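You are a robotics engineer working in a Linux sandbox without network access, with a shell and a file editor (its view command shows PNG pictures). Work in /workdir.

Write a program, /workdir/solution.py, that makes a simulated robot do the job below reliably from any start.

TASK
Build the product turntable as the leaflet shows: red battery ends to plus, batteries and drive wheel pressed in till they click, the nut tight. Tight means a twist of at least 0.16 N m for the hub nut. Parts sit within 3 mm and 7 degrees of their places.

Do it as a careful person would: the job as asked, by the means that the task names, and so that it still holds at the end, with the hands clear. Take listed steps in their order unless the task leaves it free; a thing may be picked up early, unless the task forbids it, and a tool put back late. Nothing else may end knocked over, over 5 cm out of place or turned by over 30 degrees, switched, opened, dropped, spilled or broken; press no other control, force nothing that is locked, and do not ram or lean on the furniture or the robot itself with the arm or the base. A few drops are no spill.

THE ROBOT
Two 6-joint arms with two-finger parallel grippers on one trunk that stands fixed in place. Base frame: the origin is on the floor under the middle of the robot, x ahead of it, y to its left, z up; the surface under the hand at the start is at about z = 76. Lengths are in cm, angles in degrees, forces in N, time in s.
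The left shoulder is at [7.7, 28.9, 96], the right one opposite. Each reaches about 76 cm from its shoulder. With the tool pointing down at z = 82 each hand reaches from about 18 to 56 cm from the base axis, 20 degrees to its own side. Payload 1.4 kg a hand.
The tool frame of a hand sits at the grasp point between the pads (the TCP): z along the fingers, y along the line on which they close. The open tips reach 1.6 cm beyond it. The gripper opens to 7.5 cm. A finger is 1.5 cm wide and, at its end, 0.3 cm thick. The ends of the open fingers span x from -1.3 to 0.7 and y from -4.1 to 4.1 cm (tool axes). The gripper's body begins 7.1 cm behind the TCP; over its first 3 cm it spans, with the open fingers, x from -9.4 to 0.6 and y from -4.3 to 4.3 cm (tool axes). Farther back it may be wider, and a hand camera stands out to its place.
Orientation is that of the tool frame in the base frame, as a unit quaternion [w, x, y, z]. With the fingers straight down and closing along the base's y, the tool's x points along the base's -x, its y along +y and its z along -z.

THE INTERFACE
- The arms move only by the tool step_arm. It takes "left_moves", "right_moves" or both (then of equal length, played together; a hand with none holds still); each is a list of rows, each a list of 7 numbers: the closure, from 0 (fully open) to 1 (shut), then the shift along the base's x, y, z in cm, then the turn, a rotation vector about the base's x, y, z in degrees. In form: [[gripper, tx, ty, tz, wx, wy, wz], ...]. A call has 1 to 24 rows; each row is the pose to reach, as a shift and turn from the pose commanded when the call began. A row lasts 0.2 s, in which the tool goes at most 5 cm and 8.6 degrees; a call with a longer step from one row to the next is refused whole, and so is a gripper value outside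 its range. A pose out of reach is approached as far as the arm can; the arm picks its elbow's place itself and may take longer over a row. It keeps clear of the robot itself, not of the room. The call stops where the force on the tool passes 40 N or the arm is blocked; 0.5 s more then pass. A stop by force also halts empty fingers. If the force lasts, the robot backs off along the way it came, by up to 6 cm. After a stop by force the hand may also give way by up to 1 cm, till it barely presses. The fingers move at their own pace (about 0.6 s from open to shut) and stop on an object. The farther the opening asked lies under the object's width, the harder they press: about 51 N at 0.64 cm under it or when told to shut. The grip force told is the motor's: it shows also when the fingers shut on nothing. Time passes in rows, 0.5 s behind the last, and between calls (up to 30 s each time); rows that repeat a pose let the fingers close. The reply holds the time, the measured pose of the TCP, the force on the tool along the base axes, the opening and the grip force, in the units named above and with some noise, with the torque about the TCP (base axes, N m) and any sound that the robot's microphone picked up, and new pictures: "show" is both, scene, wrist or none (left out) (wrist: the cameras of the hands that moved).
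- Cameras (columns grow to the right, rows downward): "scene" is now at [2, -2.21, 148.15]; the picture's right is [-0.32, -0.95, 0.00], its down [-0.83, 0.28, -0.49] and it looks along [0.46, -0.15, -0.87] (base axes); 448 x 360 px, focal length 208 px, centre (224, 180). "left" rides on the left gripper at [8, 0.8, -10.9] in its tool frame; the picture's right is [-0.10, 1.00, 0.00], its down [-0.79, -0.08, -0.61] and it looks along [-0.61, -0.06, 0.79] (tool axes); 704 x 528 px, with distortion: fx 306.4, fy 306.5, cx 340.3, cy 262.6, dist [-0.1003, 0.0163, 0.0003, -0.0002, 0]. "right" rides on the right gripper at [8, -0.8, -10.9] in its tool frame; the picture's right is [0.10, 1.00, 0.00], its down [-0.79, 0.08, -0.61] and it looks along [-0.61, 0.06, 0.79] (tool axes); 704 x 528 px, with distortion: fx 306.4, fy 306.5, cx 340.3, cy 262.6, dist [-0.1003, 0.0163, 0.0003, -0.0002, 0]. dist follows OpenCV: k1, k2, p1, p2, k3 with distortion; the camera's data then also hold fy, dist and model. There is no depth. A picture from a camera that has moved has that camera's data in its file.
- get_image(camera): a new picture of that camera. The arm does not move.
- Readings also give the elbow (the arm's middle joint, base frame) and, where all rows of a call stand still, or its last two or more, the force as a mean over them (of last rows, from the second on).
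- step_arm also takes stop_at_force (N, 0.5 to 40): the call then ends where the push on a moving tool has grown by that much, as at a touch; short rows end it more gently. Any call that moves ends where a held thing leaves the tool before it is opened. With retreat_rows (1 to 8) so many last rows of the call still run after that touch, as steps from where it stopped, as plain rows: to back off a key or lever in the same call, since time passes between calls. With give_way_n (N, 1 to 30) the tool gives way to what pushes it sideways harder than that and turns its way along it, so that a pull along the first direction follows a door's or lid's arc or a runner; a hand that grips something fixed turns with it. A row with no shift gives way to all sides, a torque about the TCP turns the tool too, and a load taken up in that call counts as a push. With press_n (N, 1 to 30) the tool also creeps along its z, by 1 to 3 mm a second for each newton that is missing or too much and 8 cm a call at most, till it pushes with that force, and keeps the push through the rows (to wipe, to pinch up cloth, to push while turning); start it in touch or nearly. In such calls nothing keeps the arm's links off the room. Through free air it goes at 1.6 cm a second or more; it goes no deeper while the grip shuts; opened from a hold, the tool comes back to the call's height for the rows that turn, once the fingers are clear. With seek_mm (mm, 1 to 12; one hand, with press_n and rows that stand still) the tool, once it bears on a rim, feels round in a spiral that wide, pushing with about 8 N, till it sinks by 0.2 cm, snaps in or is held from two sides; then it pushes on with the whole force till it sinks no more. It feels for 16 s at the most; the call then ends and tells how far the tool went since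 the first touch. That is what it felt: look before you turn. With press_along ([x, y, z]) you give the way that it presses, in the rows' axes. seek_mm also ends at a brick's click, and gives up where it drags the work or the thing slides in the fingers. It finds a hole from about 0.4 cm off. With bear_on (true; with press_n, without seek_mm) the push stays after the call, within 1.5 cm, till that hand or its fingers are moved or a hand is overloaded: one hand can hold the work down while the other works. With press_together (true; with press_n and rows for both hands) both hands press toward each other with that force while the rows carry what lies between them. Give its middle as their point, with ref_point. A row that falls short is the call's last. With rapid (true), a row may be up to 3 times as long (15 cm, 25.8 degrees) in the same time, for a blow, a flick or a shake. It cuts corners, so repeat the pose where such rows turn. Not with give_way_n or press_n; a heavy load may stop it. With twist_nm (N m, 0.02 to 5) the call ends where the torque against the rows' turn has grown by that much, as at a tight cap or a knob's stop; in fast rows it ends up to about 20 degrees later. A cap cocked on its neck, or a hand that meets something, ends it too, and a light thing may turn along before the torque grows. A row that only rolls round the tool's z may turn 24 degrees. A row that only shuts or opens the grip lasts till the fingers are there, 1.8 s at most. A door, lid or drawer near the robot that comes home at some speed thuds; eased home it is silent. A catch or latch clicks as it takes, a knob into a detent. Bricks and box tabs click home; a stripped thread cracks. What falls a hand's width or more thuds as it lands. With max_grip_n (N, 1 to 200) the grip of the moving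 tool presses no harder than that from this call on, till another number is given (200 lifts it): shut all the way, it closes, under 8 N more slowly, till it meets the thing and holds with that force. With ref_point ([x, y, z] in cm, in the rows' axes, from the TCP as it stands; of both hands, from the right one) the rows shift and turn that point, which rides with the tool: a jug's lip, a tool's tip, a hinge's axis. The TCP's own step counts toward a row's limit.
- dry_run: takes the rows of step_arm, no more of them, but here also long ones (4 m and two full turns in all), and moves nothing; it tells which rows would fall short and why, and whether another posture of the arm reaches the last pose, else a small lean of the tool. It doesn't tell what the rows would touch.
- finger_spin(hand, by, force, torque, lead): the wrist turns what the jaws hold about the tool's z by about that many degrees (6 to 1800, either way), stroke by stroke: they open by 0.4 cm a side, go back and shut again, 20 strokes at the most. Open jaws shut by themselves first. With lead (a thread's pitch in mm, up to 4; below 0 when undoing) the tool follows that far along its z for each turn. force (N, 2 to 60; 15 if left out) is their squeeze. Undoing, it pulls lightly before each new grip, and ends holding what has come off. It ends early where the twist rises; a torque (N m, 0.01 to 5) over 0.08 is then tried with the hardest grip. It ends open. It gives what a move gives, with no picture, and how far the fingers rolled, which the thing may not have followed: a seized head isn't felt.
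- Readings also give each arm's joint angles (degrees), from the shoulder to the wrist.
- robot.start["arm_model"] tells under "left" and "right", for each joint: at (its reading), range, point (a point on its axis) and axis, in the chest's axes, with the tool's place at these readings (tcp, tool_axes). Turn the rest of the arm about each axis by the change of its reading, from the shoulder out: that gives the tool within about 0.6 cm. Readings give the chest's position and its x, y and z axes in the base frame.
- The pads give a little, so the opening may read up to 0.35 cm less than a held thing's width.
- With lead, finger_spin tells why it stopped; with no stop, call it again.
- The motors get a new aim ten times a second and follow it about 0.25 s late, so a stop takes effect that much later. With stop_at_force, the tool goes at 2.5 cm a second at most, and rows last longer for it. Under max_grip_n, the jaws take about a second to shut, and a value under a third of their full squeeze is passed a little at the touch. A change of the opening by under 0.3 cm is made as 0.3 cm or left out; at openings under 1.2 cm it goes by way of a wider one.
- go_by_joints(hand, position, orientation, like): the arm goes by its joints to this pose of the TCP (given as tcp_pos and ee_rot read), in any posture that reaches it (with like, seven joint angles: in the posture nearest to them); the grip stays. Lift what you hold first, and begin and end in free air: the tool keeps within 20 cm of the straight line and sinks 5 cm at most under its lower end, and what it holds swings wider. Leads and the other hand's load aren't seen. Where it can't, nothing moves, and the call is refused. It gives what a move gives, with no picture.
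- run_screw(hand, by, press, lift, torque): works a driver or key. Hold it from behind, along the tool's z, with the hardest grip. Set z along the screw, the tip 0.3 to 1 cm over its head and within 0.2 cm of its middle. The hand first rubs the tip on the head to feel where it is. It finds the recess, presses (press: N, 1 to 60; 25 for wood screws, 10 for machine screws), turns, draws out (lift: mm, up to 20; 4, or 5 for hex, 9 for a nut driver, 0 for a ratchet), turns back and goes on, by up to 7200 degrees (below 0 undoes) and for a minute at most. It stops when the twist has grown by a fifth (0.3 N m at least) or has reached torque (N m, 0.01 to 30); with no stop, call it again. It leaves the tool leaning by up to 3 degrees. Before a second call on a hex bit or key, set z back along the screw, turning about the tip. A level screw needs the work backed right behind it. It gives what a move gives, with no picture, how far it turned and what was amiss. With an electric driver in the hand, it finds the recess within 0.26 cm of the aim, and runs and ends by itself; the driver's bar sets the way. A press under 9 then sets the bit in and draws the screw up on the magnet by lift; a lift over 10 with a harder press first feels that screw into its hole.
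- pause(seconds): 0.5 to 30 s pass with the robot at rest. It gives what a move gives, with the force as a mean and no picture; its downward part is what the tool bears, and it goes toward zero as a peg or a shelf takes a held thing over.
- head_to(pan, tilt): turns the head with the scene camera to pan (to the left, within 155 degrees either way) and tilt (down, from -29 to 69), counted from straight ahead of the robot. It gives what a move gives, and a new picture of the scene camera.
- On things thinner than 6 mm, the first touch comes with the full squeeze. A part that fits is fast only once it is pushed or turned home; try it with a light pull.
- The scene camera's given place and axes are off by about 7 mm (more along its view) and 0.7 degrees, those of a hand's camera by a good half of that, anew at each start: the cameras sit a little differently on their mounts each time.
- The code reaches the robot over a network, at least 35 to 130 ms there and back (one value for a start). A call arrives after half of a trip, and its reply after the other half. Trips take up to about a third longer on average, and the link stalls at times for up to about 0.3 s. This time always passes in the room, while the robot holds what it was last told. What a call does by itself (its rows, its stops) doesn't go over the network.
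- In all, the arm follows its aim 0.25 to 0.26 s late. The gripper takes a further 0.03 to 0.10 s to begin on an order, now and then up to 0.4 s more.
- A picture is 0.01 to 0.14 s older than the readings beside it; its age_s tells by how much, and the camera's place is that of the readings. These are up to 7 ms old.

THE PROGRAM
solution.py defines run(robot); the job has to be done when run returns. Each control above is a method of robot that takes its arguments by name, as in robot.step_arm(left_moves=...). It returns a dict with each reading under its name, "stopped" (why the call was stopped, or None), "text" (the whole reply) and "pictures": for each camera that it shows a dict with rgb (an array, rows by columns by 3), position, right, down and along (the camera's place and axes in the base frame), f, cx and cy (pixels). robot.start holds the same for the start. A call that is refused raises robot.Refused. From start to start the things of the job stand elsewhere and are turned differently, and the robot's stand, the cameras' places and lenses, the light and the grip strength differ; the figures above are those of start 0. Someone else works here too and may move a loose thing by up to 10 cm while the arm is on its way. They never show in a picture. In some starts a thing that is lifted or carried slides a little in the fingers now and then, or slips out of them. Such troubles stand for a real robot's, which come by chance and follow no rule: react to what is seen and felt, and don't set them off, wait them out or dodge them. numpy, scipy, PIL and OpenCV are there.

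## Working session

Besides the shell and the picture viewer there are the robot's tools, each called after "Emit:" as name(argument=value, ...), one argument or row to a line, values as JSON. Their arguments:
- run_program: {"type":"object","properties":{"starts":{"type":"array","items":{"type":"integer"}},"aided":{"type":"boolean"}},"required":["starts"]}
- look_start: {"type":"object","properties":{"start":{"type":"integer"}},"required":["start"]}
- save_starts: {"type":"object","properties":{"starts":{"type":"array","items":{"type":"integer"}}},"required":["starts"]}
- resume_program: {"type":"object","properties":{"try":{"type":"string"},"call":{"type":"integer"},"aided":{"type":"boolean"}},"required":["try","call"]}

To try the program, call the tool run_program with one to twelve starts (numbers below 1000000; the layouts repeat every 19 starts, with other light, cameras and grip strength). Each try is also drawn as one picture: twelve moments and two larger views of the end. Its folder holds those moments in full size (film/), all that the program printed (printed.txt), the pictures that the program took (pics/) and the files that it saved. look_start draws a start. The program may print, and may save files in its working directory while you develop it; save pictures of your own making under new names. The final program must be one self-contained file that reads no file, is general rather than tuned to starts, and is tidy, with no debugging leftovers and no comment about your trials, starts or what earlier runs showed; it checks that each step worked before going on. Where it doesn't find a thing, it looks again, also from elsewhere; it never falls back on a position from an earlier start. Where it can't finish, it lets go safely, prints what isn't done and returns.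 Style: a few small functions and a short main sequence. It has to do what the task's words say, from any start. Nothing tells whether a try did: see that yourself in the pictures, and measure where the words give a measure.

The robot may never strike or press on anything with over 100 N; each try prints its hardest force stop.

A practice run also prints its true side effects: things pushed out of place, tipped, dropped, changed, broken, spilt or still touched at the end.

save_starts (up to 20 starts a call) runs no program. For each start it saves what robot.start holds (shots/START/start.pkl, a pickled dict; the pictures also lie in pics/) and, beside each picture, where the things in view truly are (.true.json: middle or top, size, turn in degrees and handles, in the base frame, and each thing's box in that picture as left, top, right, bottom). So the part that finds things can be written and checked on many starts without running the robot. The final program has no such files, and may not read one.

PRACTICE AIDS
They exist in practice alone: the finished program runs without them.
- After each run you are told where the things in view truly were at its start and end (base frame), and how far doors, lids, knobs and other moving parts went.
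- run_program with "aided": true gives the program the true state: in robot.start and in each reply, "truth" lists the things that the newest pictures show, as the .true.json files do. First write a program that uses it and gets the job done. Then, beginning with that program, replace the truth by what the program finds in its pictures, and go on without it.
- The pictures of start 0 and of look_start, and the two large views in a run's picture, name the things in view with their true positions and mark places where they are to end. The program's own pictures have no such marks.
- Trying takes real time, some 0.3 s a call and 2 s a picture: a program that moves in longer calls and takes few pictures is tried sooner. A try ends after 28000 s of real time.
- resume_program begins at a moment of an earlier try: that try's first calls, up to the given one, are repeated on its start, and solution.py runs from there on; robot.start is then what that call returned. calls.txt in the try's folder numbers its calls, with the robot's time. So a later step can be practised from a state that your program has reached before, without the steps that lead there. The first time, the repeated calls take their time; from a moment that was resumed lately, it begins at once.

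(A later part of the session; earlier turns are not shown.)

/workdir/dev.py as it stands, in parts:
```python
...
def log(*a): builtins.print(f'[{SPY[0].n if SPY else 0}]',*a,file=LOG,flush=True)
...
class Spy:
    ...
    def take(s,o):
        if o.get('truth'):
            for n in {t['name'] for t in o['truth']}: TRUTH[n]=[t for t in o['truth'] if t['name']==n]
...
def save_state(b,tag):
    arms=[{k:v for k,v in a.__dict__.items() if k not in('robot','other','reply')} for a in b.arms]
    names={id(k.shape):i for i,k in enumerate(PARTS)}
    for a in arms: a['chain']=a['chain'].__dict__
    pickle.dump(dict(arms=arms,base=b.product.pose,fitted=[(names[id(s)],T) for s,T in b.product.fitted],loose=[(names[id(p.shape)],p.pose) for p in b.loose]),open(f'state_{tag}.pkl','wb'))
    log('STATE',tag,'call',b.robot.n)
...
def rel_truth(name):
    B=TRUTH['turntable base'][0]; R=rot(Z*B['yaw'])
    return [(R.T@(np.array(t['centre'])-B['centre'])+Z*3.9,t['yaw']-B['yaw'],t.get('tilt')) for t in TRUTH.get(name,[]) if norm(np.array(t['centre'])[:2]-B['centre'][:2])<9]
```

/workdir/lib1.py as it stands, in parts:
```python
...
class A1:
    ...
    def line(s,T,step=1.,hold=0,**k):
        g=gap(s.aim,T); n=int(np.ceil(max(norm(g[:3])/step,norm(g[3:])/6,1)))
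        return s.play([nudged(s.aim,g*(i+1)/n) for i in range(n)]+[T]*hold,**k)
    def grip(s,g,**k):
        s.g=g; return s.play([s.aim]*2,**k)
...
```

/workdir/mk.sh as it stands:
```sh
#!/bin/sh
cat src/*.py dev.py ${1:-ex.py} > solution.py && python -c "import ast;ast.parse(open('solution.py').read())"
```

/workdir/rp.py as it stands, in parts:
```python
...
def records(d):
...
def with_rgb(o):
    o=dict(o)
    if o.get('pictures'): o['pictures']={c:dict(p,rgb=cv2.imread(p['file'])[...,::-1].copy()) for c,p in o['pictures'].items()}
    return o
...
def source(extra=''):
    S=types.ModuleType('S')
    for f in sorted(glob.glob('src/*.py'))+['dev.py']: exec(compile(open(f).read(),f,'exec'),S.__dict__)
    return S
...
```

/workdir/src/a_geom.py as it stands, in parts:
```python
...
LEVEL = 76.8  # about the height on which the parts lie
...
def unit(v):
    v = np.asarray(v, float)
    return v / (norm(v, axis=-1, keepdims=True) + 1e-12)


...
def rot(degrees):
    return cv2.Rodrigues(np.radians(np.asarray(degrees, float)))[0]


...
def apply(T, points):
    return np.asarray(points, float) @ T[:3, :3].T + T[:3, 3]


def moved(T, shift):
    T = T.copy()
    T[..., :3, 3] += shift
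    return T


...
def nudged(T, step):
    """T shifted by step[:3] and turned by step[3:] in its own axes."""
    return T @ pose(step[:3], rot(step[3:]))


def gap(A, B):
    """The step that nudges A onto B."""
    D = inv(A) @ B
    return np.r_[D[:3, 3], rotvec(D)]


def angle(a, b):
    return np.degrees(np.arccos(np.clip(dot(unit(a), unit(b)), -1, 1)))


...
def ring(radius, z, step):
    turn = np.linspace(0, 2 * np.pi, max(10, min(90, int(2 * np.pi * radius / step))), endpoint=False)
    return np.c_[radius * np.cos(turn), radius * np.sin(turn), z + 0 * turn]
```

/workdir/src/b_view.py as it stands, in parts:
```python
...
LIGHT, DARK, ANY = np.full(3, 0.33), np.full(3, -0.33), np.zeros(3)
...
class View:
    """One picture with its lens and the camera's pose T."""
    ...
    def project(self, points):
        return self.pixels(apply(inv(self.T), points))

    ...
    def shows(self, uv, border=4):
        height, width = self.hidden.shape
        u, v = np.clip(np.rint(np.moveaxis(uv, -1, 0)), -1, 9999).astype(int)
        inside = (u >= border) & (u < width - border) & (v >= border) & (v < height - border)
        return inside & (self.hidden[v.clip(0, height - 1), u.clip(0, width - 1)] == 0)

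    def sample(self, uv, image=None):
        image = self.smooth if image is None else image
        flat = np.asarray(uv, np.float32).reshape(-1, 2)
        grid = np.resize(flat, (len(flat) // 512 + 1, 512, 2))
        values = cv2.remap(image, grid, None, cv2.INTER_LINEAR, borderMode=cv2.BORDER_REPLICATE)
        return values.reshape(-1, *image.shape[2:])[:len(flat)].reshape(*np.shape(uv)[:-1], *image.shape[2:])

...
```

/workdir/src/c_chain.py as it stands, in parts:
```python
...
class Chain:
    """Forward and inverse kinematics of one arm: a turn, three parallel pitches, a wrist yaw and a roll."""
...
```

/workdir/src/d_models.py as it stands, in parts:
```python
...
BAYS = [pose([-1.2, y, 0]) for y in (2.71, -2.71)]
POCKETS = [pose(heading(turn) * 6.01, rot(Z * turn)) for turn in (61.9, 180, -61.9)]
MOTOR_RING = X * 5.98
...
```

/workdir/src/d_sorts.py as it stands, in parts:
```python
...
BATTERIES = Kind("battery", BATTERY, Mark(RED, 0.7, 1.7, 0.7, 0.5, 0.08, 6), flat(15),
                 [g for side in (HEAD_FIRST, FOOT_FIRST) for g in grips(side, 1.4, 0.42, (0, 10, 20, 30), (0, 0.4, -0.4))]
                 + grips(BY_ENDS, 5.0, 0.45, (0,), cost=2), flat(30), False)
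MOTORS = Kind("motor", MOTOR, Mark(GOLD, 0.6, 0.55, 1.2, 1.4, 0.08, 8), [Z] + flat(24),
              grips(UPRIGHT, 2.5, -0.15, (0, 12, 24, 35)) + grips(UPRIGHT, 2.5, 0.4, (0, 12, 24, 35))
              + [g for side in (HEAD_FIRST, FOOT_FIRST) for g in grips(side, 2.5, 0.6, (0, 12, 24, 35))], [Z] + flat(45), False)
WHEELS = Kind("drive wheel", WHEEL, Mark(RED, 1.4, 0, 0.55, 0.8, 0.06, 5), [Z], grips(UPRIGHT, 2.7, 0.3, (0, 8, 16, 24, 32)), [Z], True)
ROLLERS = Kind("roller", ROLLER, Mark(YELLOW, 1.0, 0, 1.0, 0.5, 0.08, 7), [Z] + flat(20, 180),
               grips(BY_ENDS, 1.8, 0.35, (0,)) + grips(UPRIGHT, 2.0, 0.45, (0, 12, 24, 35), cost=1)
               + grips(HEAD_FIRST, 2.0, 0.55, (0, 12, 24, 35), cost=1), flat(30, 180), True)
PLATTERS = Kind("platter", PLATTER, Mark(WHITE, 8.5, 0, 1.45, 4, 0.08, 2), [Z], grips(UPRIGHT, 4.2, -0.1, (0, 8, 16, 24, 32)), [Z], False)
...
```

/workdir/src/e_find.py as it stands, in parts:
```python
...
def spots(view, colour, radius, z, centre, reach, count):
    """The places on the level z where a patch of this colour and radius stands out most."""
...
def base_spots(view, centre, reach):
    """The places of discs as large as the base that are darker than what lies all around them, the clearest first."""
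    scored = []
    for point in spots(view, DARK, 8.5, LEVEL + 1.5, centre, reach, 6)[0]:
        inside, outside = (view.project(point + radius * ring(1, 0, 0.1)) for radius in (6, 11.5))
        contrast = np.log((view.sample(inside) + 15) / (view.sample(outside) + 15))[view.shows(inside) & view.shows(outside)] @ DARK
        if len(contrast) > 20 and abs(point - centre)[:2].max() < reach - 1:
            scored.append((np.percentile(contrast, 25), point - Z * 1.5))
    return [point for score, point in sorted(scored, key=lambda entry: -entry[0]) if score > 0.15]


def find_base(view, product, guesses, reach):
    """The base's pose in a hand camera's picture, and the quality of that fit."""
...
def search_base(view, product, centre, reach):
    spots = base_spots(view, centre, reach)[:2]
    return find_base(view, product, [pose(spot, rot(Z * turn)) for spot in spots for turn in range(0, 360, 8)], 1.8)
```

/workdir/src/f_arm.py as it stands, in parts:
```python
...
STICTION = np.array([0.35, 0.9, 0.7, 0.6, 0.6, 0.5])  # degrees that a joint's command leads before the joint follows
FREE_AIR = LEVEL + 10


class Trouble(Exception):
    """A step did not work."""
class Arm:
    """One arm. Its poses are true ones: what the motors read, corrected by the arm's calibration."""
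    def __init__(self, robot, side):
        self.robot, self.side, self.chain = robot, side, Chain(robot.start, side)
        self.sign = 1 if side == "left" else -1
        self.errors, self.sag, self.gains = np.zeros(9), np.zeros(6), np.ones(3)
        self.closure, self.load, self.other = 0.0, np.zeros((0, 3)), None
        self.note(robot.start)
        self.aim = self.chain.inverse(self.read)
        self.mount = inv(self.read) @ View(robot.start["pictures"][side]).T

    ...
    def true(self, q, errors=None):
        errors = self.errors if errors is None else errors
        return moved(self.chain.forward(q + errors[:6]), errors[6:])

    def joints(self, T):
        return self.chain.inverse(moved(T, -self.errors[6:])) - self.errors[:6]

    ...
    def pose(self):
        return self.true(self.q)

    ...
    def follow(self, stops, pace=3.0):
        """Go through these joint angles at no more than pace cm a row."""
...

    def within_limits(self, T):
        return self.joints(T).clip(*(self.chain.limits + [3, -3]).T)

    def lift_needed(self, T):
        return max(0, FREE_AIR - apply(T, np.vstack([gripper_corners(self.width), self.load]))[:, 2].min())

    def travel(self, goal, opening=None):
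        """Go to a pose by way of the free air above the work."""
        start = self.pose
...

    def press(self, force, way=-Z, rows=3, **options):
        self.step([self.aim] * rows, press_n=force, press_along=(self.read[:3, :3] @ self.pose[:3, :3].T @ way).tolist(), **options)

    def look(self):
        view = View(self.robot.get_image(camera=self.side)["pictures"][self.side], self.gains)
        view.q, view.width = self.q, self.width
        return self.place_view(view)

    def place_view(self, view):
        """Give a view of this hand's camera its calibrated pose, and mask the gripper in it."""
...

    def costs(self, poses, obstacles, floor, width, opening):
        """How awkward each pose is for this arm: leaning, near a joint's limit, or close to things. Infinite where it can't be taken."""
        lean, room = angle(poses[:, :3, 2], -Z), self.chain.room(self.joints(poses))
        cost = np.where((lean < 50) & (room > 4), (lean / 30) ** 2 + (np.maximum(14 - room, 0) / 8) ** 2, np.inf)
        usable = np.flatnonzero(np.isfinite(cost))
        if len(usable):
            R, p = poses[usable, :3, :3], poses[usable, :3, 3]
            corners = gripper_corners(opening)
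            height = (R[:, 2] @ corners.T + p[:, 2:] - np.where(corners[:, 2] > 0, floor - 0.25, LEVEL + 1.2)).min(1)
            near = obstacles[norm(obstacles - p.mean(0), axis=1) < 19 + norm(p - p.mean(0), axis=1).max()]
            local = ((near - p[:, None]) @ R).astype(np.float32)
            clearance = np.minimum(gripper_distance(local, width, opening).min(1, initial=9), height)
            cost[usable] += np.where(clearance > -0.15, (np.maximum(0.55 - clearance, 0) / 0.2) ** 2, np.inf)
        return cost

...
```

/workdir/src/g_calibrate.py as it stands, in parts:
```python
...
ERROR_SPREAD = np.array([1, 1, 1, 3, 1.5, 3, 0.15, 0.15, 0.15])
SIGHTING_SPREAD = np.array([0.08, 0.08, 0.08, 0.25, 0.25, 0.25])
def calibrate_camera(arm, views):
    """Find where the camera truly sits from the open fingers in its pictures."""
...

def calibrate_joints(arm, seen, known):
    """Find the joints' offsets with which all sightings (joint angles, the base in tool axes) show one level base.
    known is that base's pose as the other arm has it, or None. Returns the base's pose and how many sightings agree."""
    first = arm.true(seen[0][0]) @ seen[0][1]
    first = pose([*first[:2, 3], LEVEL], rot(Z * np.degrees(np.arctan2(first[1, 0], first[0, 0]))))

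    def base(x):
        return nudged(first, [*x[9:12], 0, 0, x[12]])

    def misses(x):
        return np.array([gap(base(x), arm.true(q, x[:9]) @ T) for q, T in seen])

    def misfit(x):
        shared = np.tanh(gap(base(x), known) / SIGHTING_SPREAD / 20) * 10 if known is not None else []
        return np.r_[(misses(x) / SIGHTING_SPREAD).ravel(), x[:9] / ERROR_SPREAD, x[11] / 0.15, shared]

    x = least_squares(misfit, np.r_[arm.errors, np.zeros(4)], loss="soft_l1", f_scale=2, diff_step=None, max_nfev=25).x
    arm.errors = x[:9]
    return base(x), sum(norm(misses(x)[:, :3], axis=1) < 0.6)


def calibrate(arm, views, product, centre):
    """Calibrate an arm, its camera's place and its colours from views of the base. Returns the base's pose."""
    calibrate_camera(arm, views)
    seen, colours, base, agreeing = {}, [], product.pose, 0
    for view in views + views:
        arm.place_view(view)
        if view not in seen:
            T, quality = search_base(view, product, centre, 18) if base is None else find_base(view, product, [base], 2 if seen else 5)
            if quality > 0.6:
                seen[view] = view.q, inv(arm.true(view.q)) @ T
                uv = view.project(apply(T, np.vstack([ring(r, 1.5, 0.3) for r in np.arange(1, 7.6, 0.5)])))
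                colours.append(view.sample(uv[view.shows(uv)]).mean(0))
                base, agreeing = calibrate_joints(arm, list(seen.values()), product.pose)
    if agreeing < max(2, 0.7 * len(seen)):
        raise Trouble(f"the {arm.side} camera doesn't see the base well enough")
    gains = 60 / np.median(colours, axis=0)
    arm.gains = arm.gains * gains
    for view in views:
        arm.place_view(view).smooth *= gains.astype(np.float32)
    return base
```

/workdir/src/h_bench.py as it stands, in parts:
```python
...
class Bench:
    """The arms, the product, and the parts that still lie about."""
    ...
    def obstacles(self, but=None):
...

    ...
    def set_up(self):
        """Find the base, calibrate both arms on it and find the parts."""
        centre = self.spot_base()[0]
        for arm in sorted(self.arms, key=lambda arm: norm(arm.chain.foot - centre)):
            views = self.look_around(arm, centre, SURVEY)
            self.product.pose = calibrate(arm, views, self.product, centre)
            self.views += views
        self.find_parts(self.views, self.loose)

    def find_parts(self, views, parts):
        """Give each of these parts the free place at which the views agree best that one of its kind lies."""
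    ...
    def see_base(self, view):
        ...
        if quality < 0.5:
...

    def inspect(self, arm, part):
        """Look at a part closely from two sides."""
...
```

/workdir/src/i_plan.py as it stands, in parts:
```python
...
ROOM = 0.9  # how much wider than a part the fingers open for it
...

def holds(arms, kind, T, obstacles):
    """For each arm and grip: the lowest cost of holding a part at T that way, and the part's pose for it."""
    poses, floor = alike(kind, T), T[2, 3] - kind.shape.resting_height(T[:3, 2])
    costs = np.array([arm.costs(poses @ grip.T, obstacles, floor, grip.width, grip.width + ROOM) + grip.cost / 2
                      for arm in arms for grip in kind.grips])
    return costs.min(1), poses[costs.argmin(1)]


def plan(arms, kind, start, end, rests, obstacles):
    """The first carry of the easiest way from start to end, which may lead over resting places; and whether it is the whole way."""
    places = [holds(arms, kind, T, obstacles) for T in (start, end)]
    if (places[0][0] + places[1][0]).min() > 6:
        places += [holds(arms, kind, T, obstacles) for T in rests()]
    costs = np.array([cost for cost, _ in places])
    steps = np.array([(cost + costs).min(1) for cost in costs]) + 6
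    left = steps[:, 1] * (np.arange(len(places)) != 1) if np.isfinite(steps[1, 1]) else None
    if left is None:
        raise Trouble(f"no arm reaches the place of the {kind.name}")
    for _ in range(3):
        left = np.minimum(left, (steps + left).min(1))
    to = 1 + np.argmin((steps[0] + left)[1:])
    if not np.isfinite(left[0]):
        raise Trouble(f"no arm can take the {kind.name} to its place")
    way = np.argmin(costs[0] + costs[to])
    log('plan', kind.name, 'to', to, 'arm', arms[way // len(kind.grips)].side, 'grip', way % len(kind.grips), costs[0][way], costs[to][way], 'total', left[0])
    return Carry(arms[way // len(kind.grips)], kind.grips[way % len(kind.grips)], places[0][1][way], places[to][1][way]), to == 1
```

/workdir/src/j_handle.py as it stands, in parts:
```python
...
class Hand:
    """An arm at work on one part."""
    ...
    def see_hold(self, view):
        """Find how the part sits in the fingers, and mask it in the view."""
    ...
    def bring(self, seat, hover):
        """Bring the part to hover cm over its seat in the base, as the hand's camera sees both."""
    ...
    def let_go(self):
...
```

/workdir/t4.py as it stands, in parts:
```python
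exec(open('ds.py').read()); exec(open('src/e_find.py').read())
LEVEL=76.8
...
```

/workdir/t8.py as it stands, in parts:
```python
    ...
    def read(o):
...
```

View /workdir/v/a.png

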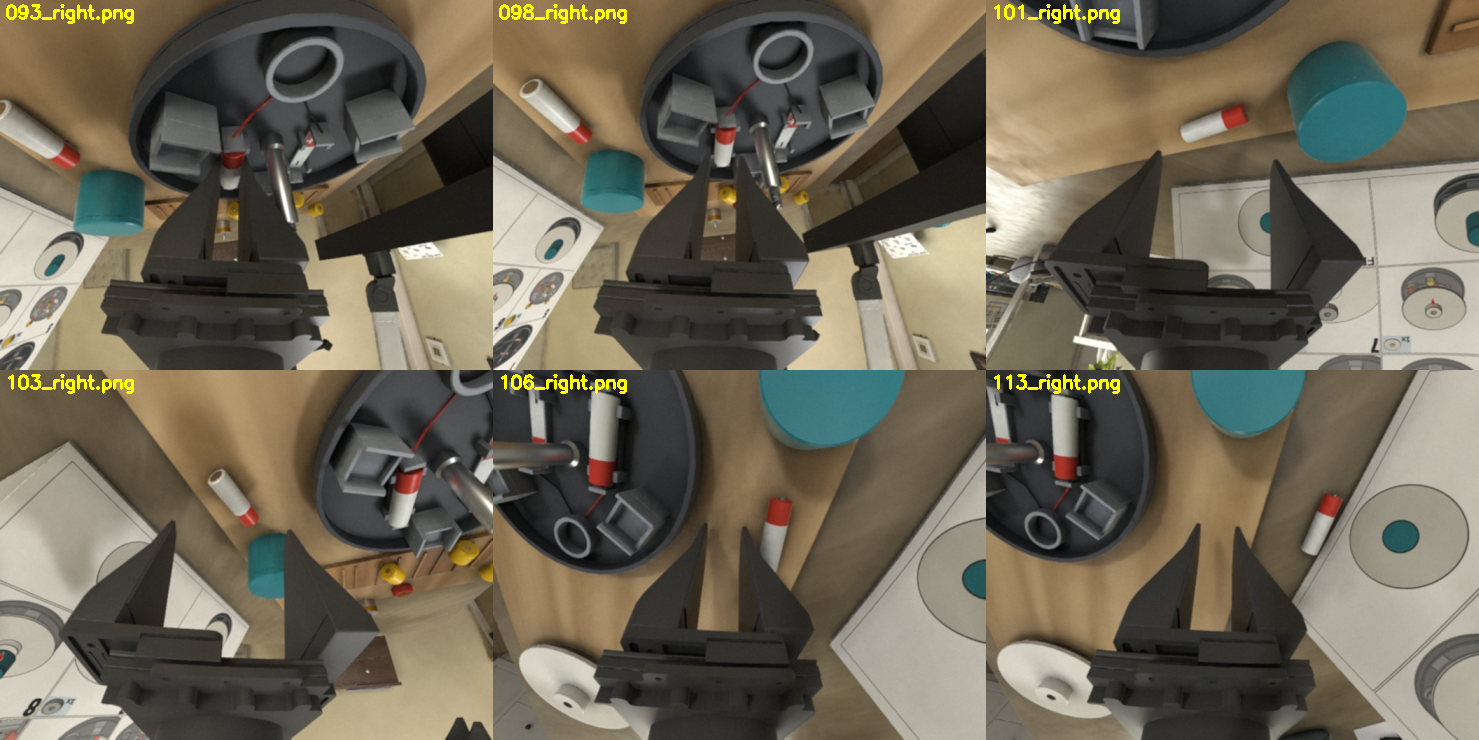

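```bash
cd /workdir && python - <<'EOF'
from rp import *
r=records('runs/015_start0')
for i in range(54,64):
    k,a,o=r[i]
    if k=='step_arm': print(i,len(a['right_moves']),np.round(a['right_moves'][-1],1),o['right_tcp_pos'],o['right_joint angles'],o['right_ft_force'],[t['centre'] for t in o.get('truth',[]) if t['name']=='battery'])
    else: print(i,k,[t['centre'] for t in o.get('truth',[]) if t['name']=='battery'])
S=source(); print(S.Chain(records('runs/013_start0')[0][2],'right').limits)
EOF
```

```text
54 19 [ 0.  -0.1 -0.7  0.   3.8  0.3 83.9] [55.63, -14.08, 81.96] [16.6, 62.6, 0.0, 45.1, 61.1, 76.2, -42.5] [7.3, 2.4, -0.8] [[43.9, -10.5, 78.7], [55.0, -13.6, 77.5]]
55 get_image [[43.9, -10.5, 78.7], [55.0, -13.6, 77.5]]
56 23 [   0.7   -4.    -1.2   -5.   -11.4   44.4 -139.7] [52.31, -14.89, 78.94] [8.5, 76.4, 0.0, 30.0, 85.7, 76.8, 89.1] [-6.8, -0.6, 2.2] [[43.9, -10.5, 78.7], [55.0, -13.6, 77.5]]
57 get_image [[43.9, -10.5, 78.7], [55.0, -13.6, 77.5]]
58 6 [ 0.7  3.4  0.9  3.8 -0.5 -8.6 -0.8] [56.24, -14.23, 82.56] [9.0, 78.0, 0.0, 17.1, 86.9, 78.0, 91.2] [-3.1, -1.1, 0.9] [[43.9, -10.5, 78.7], [62.9, -12.8, 76.7]]
59 5 [ 0.7 -0.8 -0.2 -1.  -0.4  2.5  0.1] [54.71, -14.56, 80.55] [8.8, 79.3, 0.0, 19.3, 88.0, 77.9, 91.0] [2.1, 0.6, -0.1] [[43.9, -10.5, 78.7], [62.9, -12.8, 76.7]]
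60 5 [ 0.7  0.6  0.1  0.7  0.  -1.7  0.1] [54.94, -14.6, 80.88] [8.9, 77.8, 0.0, 21.3, 86.6, 78.5, 90.9] [-3.8, -1.1, 0.2] [[43.9, -10.5, 78.7], [62.9, -12.8, 76.7]]
61 5 [ 0.7  0.2  0.1  0.4  0.4 -0.8 -0.1] [55.46, -14.43, 81.57] [8.9, 78.1, 0.0, 19.2, 87.0, 78.1, 91.3] [2.4, -0.9, 0.5] [[43.9, -10.5, 78.7], [62.9, -12.8, 76.7]]
62 5 [ 0.7 -0.1 -0.  -0.1 -0.1  0.1  0.1] [55.28, -14.51, 81.24] [8.8, 78.0, 0.0, 20.2, 86.7, 78.0, 90.9] [3.9, -0.2, -0.7] [[43.9, -10.5, 78.7], [62.9, -12.8, 76.7]]
63 get_image [[43.9, -10.5, 78.7], [62.9, -12.8, 76.7]]
[[-148.    173.  ]
 [ -88.    118.  ]
 [  27.74  175.  ]
 [ -88.     88.  ]
 [   2.    178.  ]
 [-118.    118.  ]]
```

```bash
cd /workdir
python - <<'EOF'
s=open('src/f_arm.py').read()
a=s.index('    def within_limits'); b=s.index('    def lift_needed')
s=s[:a]+'''    def within_limits(self, T):
        """Joint angles that bring the tool to T, leaning as little as the joints' limits allow."""
        across = unit(np.cross(Z, T[:3, 3] - self.chain.foot))
        q = self.joints(np.array([pose(T[:3, 3], rot(across * lean) @ T[:3, :3]) for lean in LEANS]))
        pitches = np.minimum(q - self.chain.limits[:, 0], self.chain.limits[:, 1] - q)[:, 1:4].min(1)
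        return q[np.minimum(pitches, 3).argmax()].clip(*(self.chain.limits + [3, -3]).T)

'''+s[b:]
s=s.replace("FREE_AIR = LEVEL + 10\n","FREE_AIR = LEVEL + 10\nLEANS = sorted(range(-50, 51), key=abs)\n")
a=s.index('    def press(self'); b=s.index('    def look(self')
s=s[:a]+'''    def push(self, shift, pace=0.35):
        """Lead the command on in a straight line. In touch, the soft arm presses with about 4 N for each cm that it leads."""
        start, count = self.true(self.aim), int(np.ceil(norm(shift) / pace))
        self.follow([self.within_limits(moved(start, shift * (i + 1) / count)) for i in range(count)])
        return self.reply.get("heard", "")

    def lead(self, way):
        """How many cm the command lies beyond the tool."""
        return (self.true(self.aim - self.sag) - self.pose)[:3, 3] @ way

'''+s[b:]
s=s.replace('''    def costs(self, poses, obstacles, floor, width, opening):''','''    def costs(self, poses, obstacles, floor, width, opening, lift=0):''')
s=s.replace('''        lean, room = angle(poses[:, :3, 2], -Z), self.chain.room(self.joints(poses))
''','''        lean = angle(poses[:, :3, 2], -Z)
        room = self.chain.room(self.joints(np.array([poses, moved(poses, Z * lift), moved(poses, -poses[:, :3, 2] * min(lift, 3))]))).min(0)
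''')
open('src/f_arm.py','w').write(s)

s=open('src/i_plan.py').read()
s=s.replace("def holds(arms, kind, T, obstacles):","def holds(arms, kind, T, obstacles, lift=3):").replace("grip.width + ROOM) + grip.cost","grip.width + ROOM, lift) + grip.cost")
s=s.replace("def plan(arms, kind, start, end, rests, obstacles):","def plan(arms, kind, start, end, hover, rests, obstacles):")
s=s.replace("[holds(arms, kind, T, obstacles) for T in (start, end)]","[holds(arms, kind, start, obstacles), holds(arms, kind, end, obstacles, hover + 0.5)]")
open('src/i_plan.py','w').write(s)

s=open('src/g_calibrate.py').read()
a=s.index('def calibrate_joints'); b=s.index('def calibrate(arm')
s=s[:a]+'''def calibrate_joints(arms):
    """Find the joints' offsets with which all that the arms have seen shows one level base. Returns that base's pose."""
    arms = [arm for arm in arms if arm.seen]
    q, T = arms[0].seen[0]
    first = arms[0].true(q) @ T
    first = pose([*first[:2, 3], LEVEL], rot(Z * np.degrees(np.arctan2(first[1, 0], first[0, 0]))))

    def base(x):
        return nudged(first, [*x[:3], 0, 0, x[3]])

    def misfit(x):
        errors = x[4:].reshape(-1, 9)
        misses = [gap(base(x), arm.true(q, e) @ T) for arm, e in zip(arms, errors) for q, T in arm.seen]
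        return np.r_[(misses / SIGHTING_SPREAD).ravel(), (errors / ERROR_SPREAD).ravel(), x[2] / 0.15]

    x = least_squares(misfit, np.r_[np.zeros(4), *(arm.errors for arm in arms)], loss="soft_l1", f_scale=2, max_nfev=30).x
    for arm, errors in zip(arms, x[4:].reshape(-1, 9)):
        arm.errors = errors
    return base(x)


def calibrate(arm, views, product, centre):
    """Calibrate an arm, its camera's place and its colours from views of the base."""
    calibrate_camera(arm, views)
    arm.seen, colours = [], {}
    for view in views + views:
        arm.place_view(view)
        if view not in colours:
            T, quality = (search_base(view, product, centre, 18) if product.pose is None
                          else find_base(view, product, [product.pose], 2 if arm.seen else 5))
            if quality > 0.6:
                arm.seen.append((view.q, inv(arm.true(view.q)) @ T))
                uv = view.project(apply(T, np.vstack([ring(r, 1.5, 0.3) for r in np.arange(1, 7.6, 0.5)])))
                colours[view] = view.sample(uv[view.shows(uv)]).mean(0)
                product.pose = calibrate_joints([arm.other, arm])
    misses = [norm(gap(product.pose, arm.true(q) @ T)[:3]) for q, T in arm.seen]
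    log('calibrated', arm.side, arm.errors, np.array(misses))
    if len(misses) < 2 or np.median(misses) > 0.5:
        raise Trouble(f"the {arm.side} camera doesn't see the base well enough")
    gains = 60 / np.median(list(colours.values()), axis=0)
    arm.gains = arm.gains * gains
    for view in views:
        view.smooth *= gains.astype(np.float32)
'''
open('src/g_calibrate.py','w').write(s)
s=open('src/f_arm.py').read()
s=s.replace("self.closure, self.load, self.other = 0.0, np.zeros((0, 3)), None","self.closure, self.load, self.other, self.seen = 0.0, np.zeros((0, 3)), None, []")
s=s.replace("view.q, view.width = self.q, self.width","view.arm, view.q, view.width = self, self.q, self.width")
open('src/f_arm.py','w').write(s)
s=open('src/h_bench.py').read()
s=s.replace("""            self.product.pose = calibrate(arm, views, self.product, centre)
            self.views += views
        self.find_parts(self.views, self.loose)""","""            calibrate(arm, views, self.product, centre)
            self.views += views
        self.find_parts([view.arm.place_view(view) for view in self.views], self.loose)""")
open('src/h_bench.py','w').write(s)
EOF
cat > ex.py <<'EOF'
def feel(arm,b,h,what):
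    log(what,(inv(b.product.pose)@arm.pose@h.hold)[:3,3],arm.reply[arm.side+'_ft_force'],arm.reply[arm.side+'_moment'],arm.width,'lead',round(arm.lead(-Z),2))
SEATS=[(BATTERIES,T@pose(Z*1.95,rot(Y*90)),1.4,4) for T in BAYS]+[(MOTORS,pose(MOTOR_RING+Z*1.6),1.8,2),(WHEELS,pose(MOTOR_RING+Z*3.4),1.6,6)]
SEATS+=[(ROLLERS,T@pose(Z*3.4,rot(Y*90)),1.6,1) for T in POCKETS]+[(PLATTERS,pose(Z*4.85),5.2,2)]
def do(b,i):
        kind,seat,hover,deep=SEATS[i]
        part=[p for p in b.loose if p.kind is kind][0]
        carry,whole=plan(b.arms,kind,part.pose,b.product.pose@seat,hover,lambda:[],b.obstacles(part))
        b.inspect(carry.arm,part)
        carry,whole=plan([carry.arm],kind,part.pose,b.product.pose@seat,hover,lambda:[],b.obstacles(part))
        s=inv(b.product.pose)@carry.end
        h=Hand(b,part,carry); h.take(); h.bring(s,hover); arm=h.arm
        down=-b.product.pose[:3,2]
        while arm.lead(down)<deep+.5:
            heard=arm.push(down*.7); feel(arm,b,h,'push')
            if heard: break
        arm.push(-down*(arm.lead(down)-.2),1); feel(arm,b,h,'eased')
        v=arm.look(); h.see_hold(v); b.see_base(v); log('seen',(inv(b.product.pose)@part.pose)[:3,[3,2]].T.ravel(),rel_truth(kind.name))
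        h.let_go(); feel(arm,b,h,'risen'); arm.look(); log('after',rel_truth(kind.name))
        b.loose.remove(part); b.product.fitted.append((kind.shape,s)); save_state(b,i+1)
def run(robot):
    b=Bench(Spy(robot)); b.set_up(); save_state(b,0)
    for i in range(8): do(b,i)
EOF
./mk.sh
```

```text
(no output)
```

Emit:
run_program(
  starts=[0],
  aided=true,
)

```text
start 0: the program crashed; ended at 5 s after 2 calls; force stops 0; side effects: none; picture: runs/016_start0/film.png
truly, at the start (base frame, cm): turntable base middle [41.5, -11.7, 80.7], turned -91.0 degrees; roller middle [29.9, 8.8, 77.8], turned -118.0 degrees; roller middle [36.4, 0.4, 78.4], turned -101.0 degrees; roller middle [43.0, 1.8, 78.5], turned 127.0 degrees; motor middle [44.8, 13.9, 78.4], turned -25.0 degrees; platter middle [37.9, -41.4, 78.2], turned 21.0 degrees; plinth middle [54.5, -5.6, 78.9], turned 80.0 degrees; battery middle [55.4, -23.7, 77.5], turned 148.0 degrees; battery middle [55.0, -13.6, 77.5], turned 97.0 degrees; drive wheel middle [40.2, 10.5, 77.3], turned 69.0 degrees; hub nut middle [51.3, 13.8, 77.5], turned -80.0 degrees; ribbed parts board middle [42.6, 3.3, 77.2], turned -91.0 degrees; birch work board middle [43.4, -14.0, 76.4], turned -91.0 degrees; table tripod middle [60.1, -67.8, 94.2], turned -90.0 degrees; mobile phone middle [55.3, -75.5, 108.4], turned -112.0 degrees; demonstration ear block middle [56.5, 38.4, 78.1], turned -90.0 degrees
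truly, at the end (base frame, cm): turntable base middle [41.5, -11.7, 80.7], turned -91.0 degrees; roller middle [29.9, 8.8, 77.8], turned -118.0 degrees; roller middle [36.4, 0.4, 78.4], turned -101.0 degrees; roller middle [43.0, 1.8, 78.5], turned 127.0 degrees; motor middle [44.8, 13.9, 78.4], turned -25.0 degrees; platter middle [37.9, -41.4, 78.2], turned 21.0 degrees; plinth middle [54.5, -5.6, 78.9], turned 80.0 degrees; battery middle [55.4, -23.7, 77.5], turned 148.0 degrees; battery middle [55.0, -13.6, 77.5], turned 97.0 degrees; drive wheel middle [40.2, 10.5, 77.3], turned 69.0 degrees; hub nut middle [51.3, 13.8, 77.5], turned -80.0 degrees; demonstration ear block middle [56.5, 38.4, 78.1], turned -90.0 degrees; table tripod middle [60.1, -67.8, 94.2], turned -90.0 degrees; mobile phone middle [55.3, -75.5, 108.4], turned -112.0 degrees; birch work board middle [43.4, -14.0, 76.4], turned -91.0 degrees
truly, parts that move: camera swivel arm turns from -90 (shut) to 90 (open) degrees: -0 at the start, -0 to -0 on the way, -0 at the end
Traceback (most recent call last):
  File "solution.py", line 1194, in run
    b=Bench(Spy(robot)); b.set_up(); save_state(b,0)
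                         ~~~~~~~~^^
  File "solution.py", line 946, in set_up
    centre = self.spot_base()[0]
             ~~~~~~~~~~~~~~~~^^^
IndexError: list index out of range
```

```bash
cd /workdir && cat > t7.py <<'EOF'
from rp import *
S=source()
for d in ['runs/011_start0','runs/016_start0','runs/013_start0','runs/011_start10']:
    r=records(d)
    o=with_rgb([o for k,a,o in r if k=='head_to'][0])
    view=S.View(o['pictures']['scene']); c=np.array([48,0,76.8])
    P,st=S.spots(view,S.DARK,8.5,78.3,c,28,6)
    for point,s in zip(P,st):
        inside, outside = (view.project(point + radius * S.ring(1, 0, 0.1)) for radius in (6, 11.5))
        contrast = np.log((view.sample(inside) + 15) / (view.sample(outside) + 15))[view.shows(inside) & view.shows(outside)] @ S.DARK
        print(d,point,s,len(contrast),np.percentile(contrast,[10,25,50,75]))
EOF
python t7.py
```

```text
runs/011_start0 [ 43.4 -11.8  78.3] 0.19691133 62 [0.04 0.15 0.47 0.63]
runs/011_start0 [20.  12.8 78.3] 0.16084242 62 [-0.03  0.    0.09  0.16]
runs/011_start0 [ 20.  -14.2  78.3] 0.12859583 62 [-0.01  0.04  0.09  0.2 ]
runs/011_start0 [51.2 27.8 78.3] 0.11934137 62 [-0.05  0.01  0.1   0.16]
runs/011_start0 [ 66.2 -28.   78.3] 0.11293697 62 [-0.11 -0.07  0.04  0.28]
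runs/011_start0 [75.8 27.8 78.3] 0.091321945 62 [-0.23 -0.1  -0.01  0.34]
runs/016_start0 [ 43.4 -11.8  78.3] 0.19696999 62 [0.04 0.15 0.47 0.63]
runs/016_start0 [20.  12.8 78.3] 0.16093588 62 [-0.03  0.    0.09  0.16]
runs/016_start0 [ 20.  -14.2  78.3] 0.128551 62 [-0.01  0.04  0.09  0.21]
runs/016_start0 [51.2 27.8 78.3] 0.11923742 62 [-0.05  0.01  0.1   0.16]
runs/016_start0 [ 66.2 -28.   78.3] 0.11296749 62 [-0.11 -0.07  0.04  0.28]
runs/016_start0 [75.8 27.8 78.3] 0.091153145 62 [-0.23 -0.1  -0.01  0.34]
runs/013_start0 [ 44.  -11.8  78.3] 0.20063925 62 [0.02 0.24 0.46 0.68]
runs/013_start0 [20.  12.2 78.3] 0.15826845 62 [-0.03  0.01  0.09  0.18]
runs/013_start0 [ 20.  -14.8  78.3] 0.12837648 62 [-0.01  0.05  0.09  0.21]
runs/013_start0 [51.2 27.8 78.3] 0.11911154 62 [-0.05  0.01  0.09  0.16]
runs/013_start0 [ 66.2 -28.   78.3] 0.11209631 62 [-0.11 -0.07  0.05  0.28]
runs/013_start0 [75.8 27.8 78.3] 0.090548515 62 [-0.23 -0.09 -0.02  0.36]
runs/011_start10 [53.6  2.6 78.3] 0.20061731 62 [0.2  0.28 0.49 0.71]
runs/011_start10 [ 27.8 -20.8  78.3] 0.16403103 62 [-0.13 -0.01  0.11  0.28]
runs/011_start10 [29.  27.8 78.3] 0.10974455 62 [-0.19 -0.06  0.04  0.24]
runs/011_start10 [ 75.8 -28.   78.3] 0.10673761 62 [-0.23 -0.05  0.01  0.06]
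runs/011_start10 [75.8 -8.8 78.3] 0.098245144 62 [-0.08 -0.02  0.08  0.34]
```

```bash
cd /workdir && python - <<'EOF'
s=open('src/e_find.py').read()
a=s.index('        inside, outside = (view.project'); b=s.index('    return [point for score')
s=s[:a]+'''        inside, outside = (view.project(point + np.vstack([ring(r, 0, 1) for r in radii])) for radii in ((3, 5, 7), (11.5,)))
        inside, outside = (np.log(view.sample(uv[view.shows(uv)]) + 15) @ DARK for uv in (inside, outside))
        if min(len(inside), len(outside)) > 20 and abs(point - centre)[:2].max() < reach - 1:
            scored.append((np.median(inside) - np.percentile(outside, 75), point - Z * 1.5))
'''+s[b:]
open('src/e_find.py','w').write(s)
EOF
cat > t7.py <<'EOF'
from rp import *
S=source()
for d in sorted(glob.glob('runs/01[1236]*')):
    r=records(d)
    o=with_rgb([o for k,a,o in r if k=='head_to'][0])
    v=S.View(o['pictures']['scene'])
    print(d,S.base_spots(v,np.array([48,0,76.8]),28))
EOF
python t7.py; ./mk.sh
```

```text
runs/011_start0 [array([ 43.4, -11.8,  76.8])]
runs/011_start10 [array([53.6,  2.6, 76.8])]
runs/011_start3 [array([ 42.2, -16.6,  76.8])]
runs/011_start4 [array([50. ,  0.8, 76.8])]
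runs/012_start0 [array([ 43.4, -11.8,  76.8])]
runs/013_start0 [array([ 44. , -11.8,  76.8])]
runs/016_start0 [array([ 43.4, -11.8,  76.8])]
```

Emit:
run_program(
  starts=[0],
  aided=true,
)

```text
start 0: the program crashed; ended at 490 s after 303 calls; force stops 0; side effects: turn platter is still touched; picture: runs/017_start0/film.png
truly, at the start (base frame, cm): turntable base middle [41.5, -11.7, 80.7], turned -91.0 degrees; roller middle [29.9, 8.8, 77.8], turned -118.0 degrees; roller middle [36.4, 0.4, 78.4], turned -101.0 degrees; roller middle [43.0, 1.8, 78.5], turned 127.0 degrees; motor middle [44.8, 13.9, 78.4], turned -25.0 degrees; platter middle [37.9, -41.4, 78.2], turned 21.0 degrees; plinth middle [54.5, -5.6, 78.9], turned 80.0 degrees; battery middle [55.4, -23.7, 77.5], turned 148.0 degrees; battery middle [55.0, -13.6, 77.5], turned 97.0 degrees; drive wheel middle [40.2, 10.5, 77.3], turned 69.0 degrees; hub nut middle [51.3, 13.8, 77.5], turned -80.0 degrees; ribbed parts board middle [42.6, 3.3, 77.2], turned -91.0 degrees; birch work board middle [43.4, -14.0, 76.4], turned -91.0 degrees; table tripod middle [60.1, -67.8, 94.2], turned -90.0 degrees; mobile phone middle [55.3, -75.5, 108.4], turned -112.0 degrees; demonstration ear block middle [56.5, 38.4, 78.1], turned -90.0 degrees
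truly, at the end (base frame, cm): turntable base middle [40.9, -11.6, 80.7], turned -91.0 degrees; roller middle [46.1, -14.4, 80.2], turned -29.0 degrees; roller middle [40.9, -5.6, 80.2], turned -91.0 degrees; motor middle [40.8, -17.5, 79.2], turned -74.0 degrees; platter middle [41.1, -11.9, 88.3], turned -167.0 degrees; plinth middle [54.5, -5.6, 78.9], turned 80.0 degrees; battery middle [43.6, -10.4, 78.7], turned -92.0 degrees; battery middle [38.2, -10.3, 78.8], turned -90.0 degrees; drive wheel middle [40.8, -17.5, 80.5], turned 154.0 degrees; hub nut middle [51.3, 13.8, 77.5], turned -80.0 degrees; birch work board middle [43.4, -14.0, 76.4], turned -91.0 degrees; ribbed parts board middle [42.6, 3.3, 77.2], turned -91.0 degrees; turntable leaflet middle [75.0, -2.2, 89.3], turned -96.0 degrees; demonstration ear block middle [56.5, 38.4, 78.1], turned -90.0 degrees
truly, parts that move: camera swivel arm turns from -90 (shut) to 90 (open) degrees: -0 at the start, -0 to -0 on the way, -0 at the end; right mouse button slides from 0 (shut) to 1 (open) mm: -0 at the start, -0 to -0 on the way, -0 at the end; mouse wheel turns from 0 (shut) to 360 (open) degrees: -0 at the start, -0 to -0 on the way, -0 at the end
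Traceback (most recent call last):
  File "solution.py", line 1195, in run
    for i in range(8): do(b,i)
                       ~~^^^^^
  File "solution.py", line 1184, in do
    h=Hand(b,part,carry); h.take(); h.bring(s,hover); arm=h.arm
                                    ~~~~~~~^^^^^^^^^
  File "solution.py", line 1103, in bring
    self.bench.see_base(view)
    ~~~~~~~~~~~~~~~~~~~^^^^^^
  File "solution.py", line 975, in see_base
    raise Trouble("the base isn't where it was")
<run_path>.Trouble: the base isn't where it was
```

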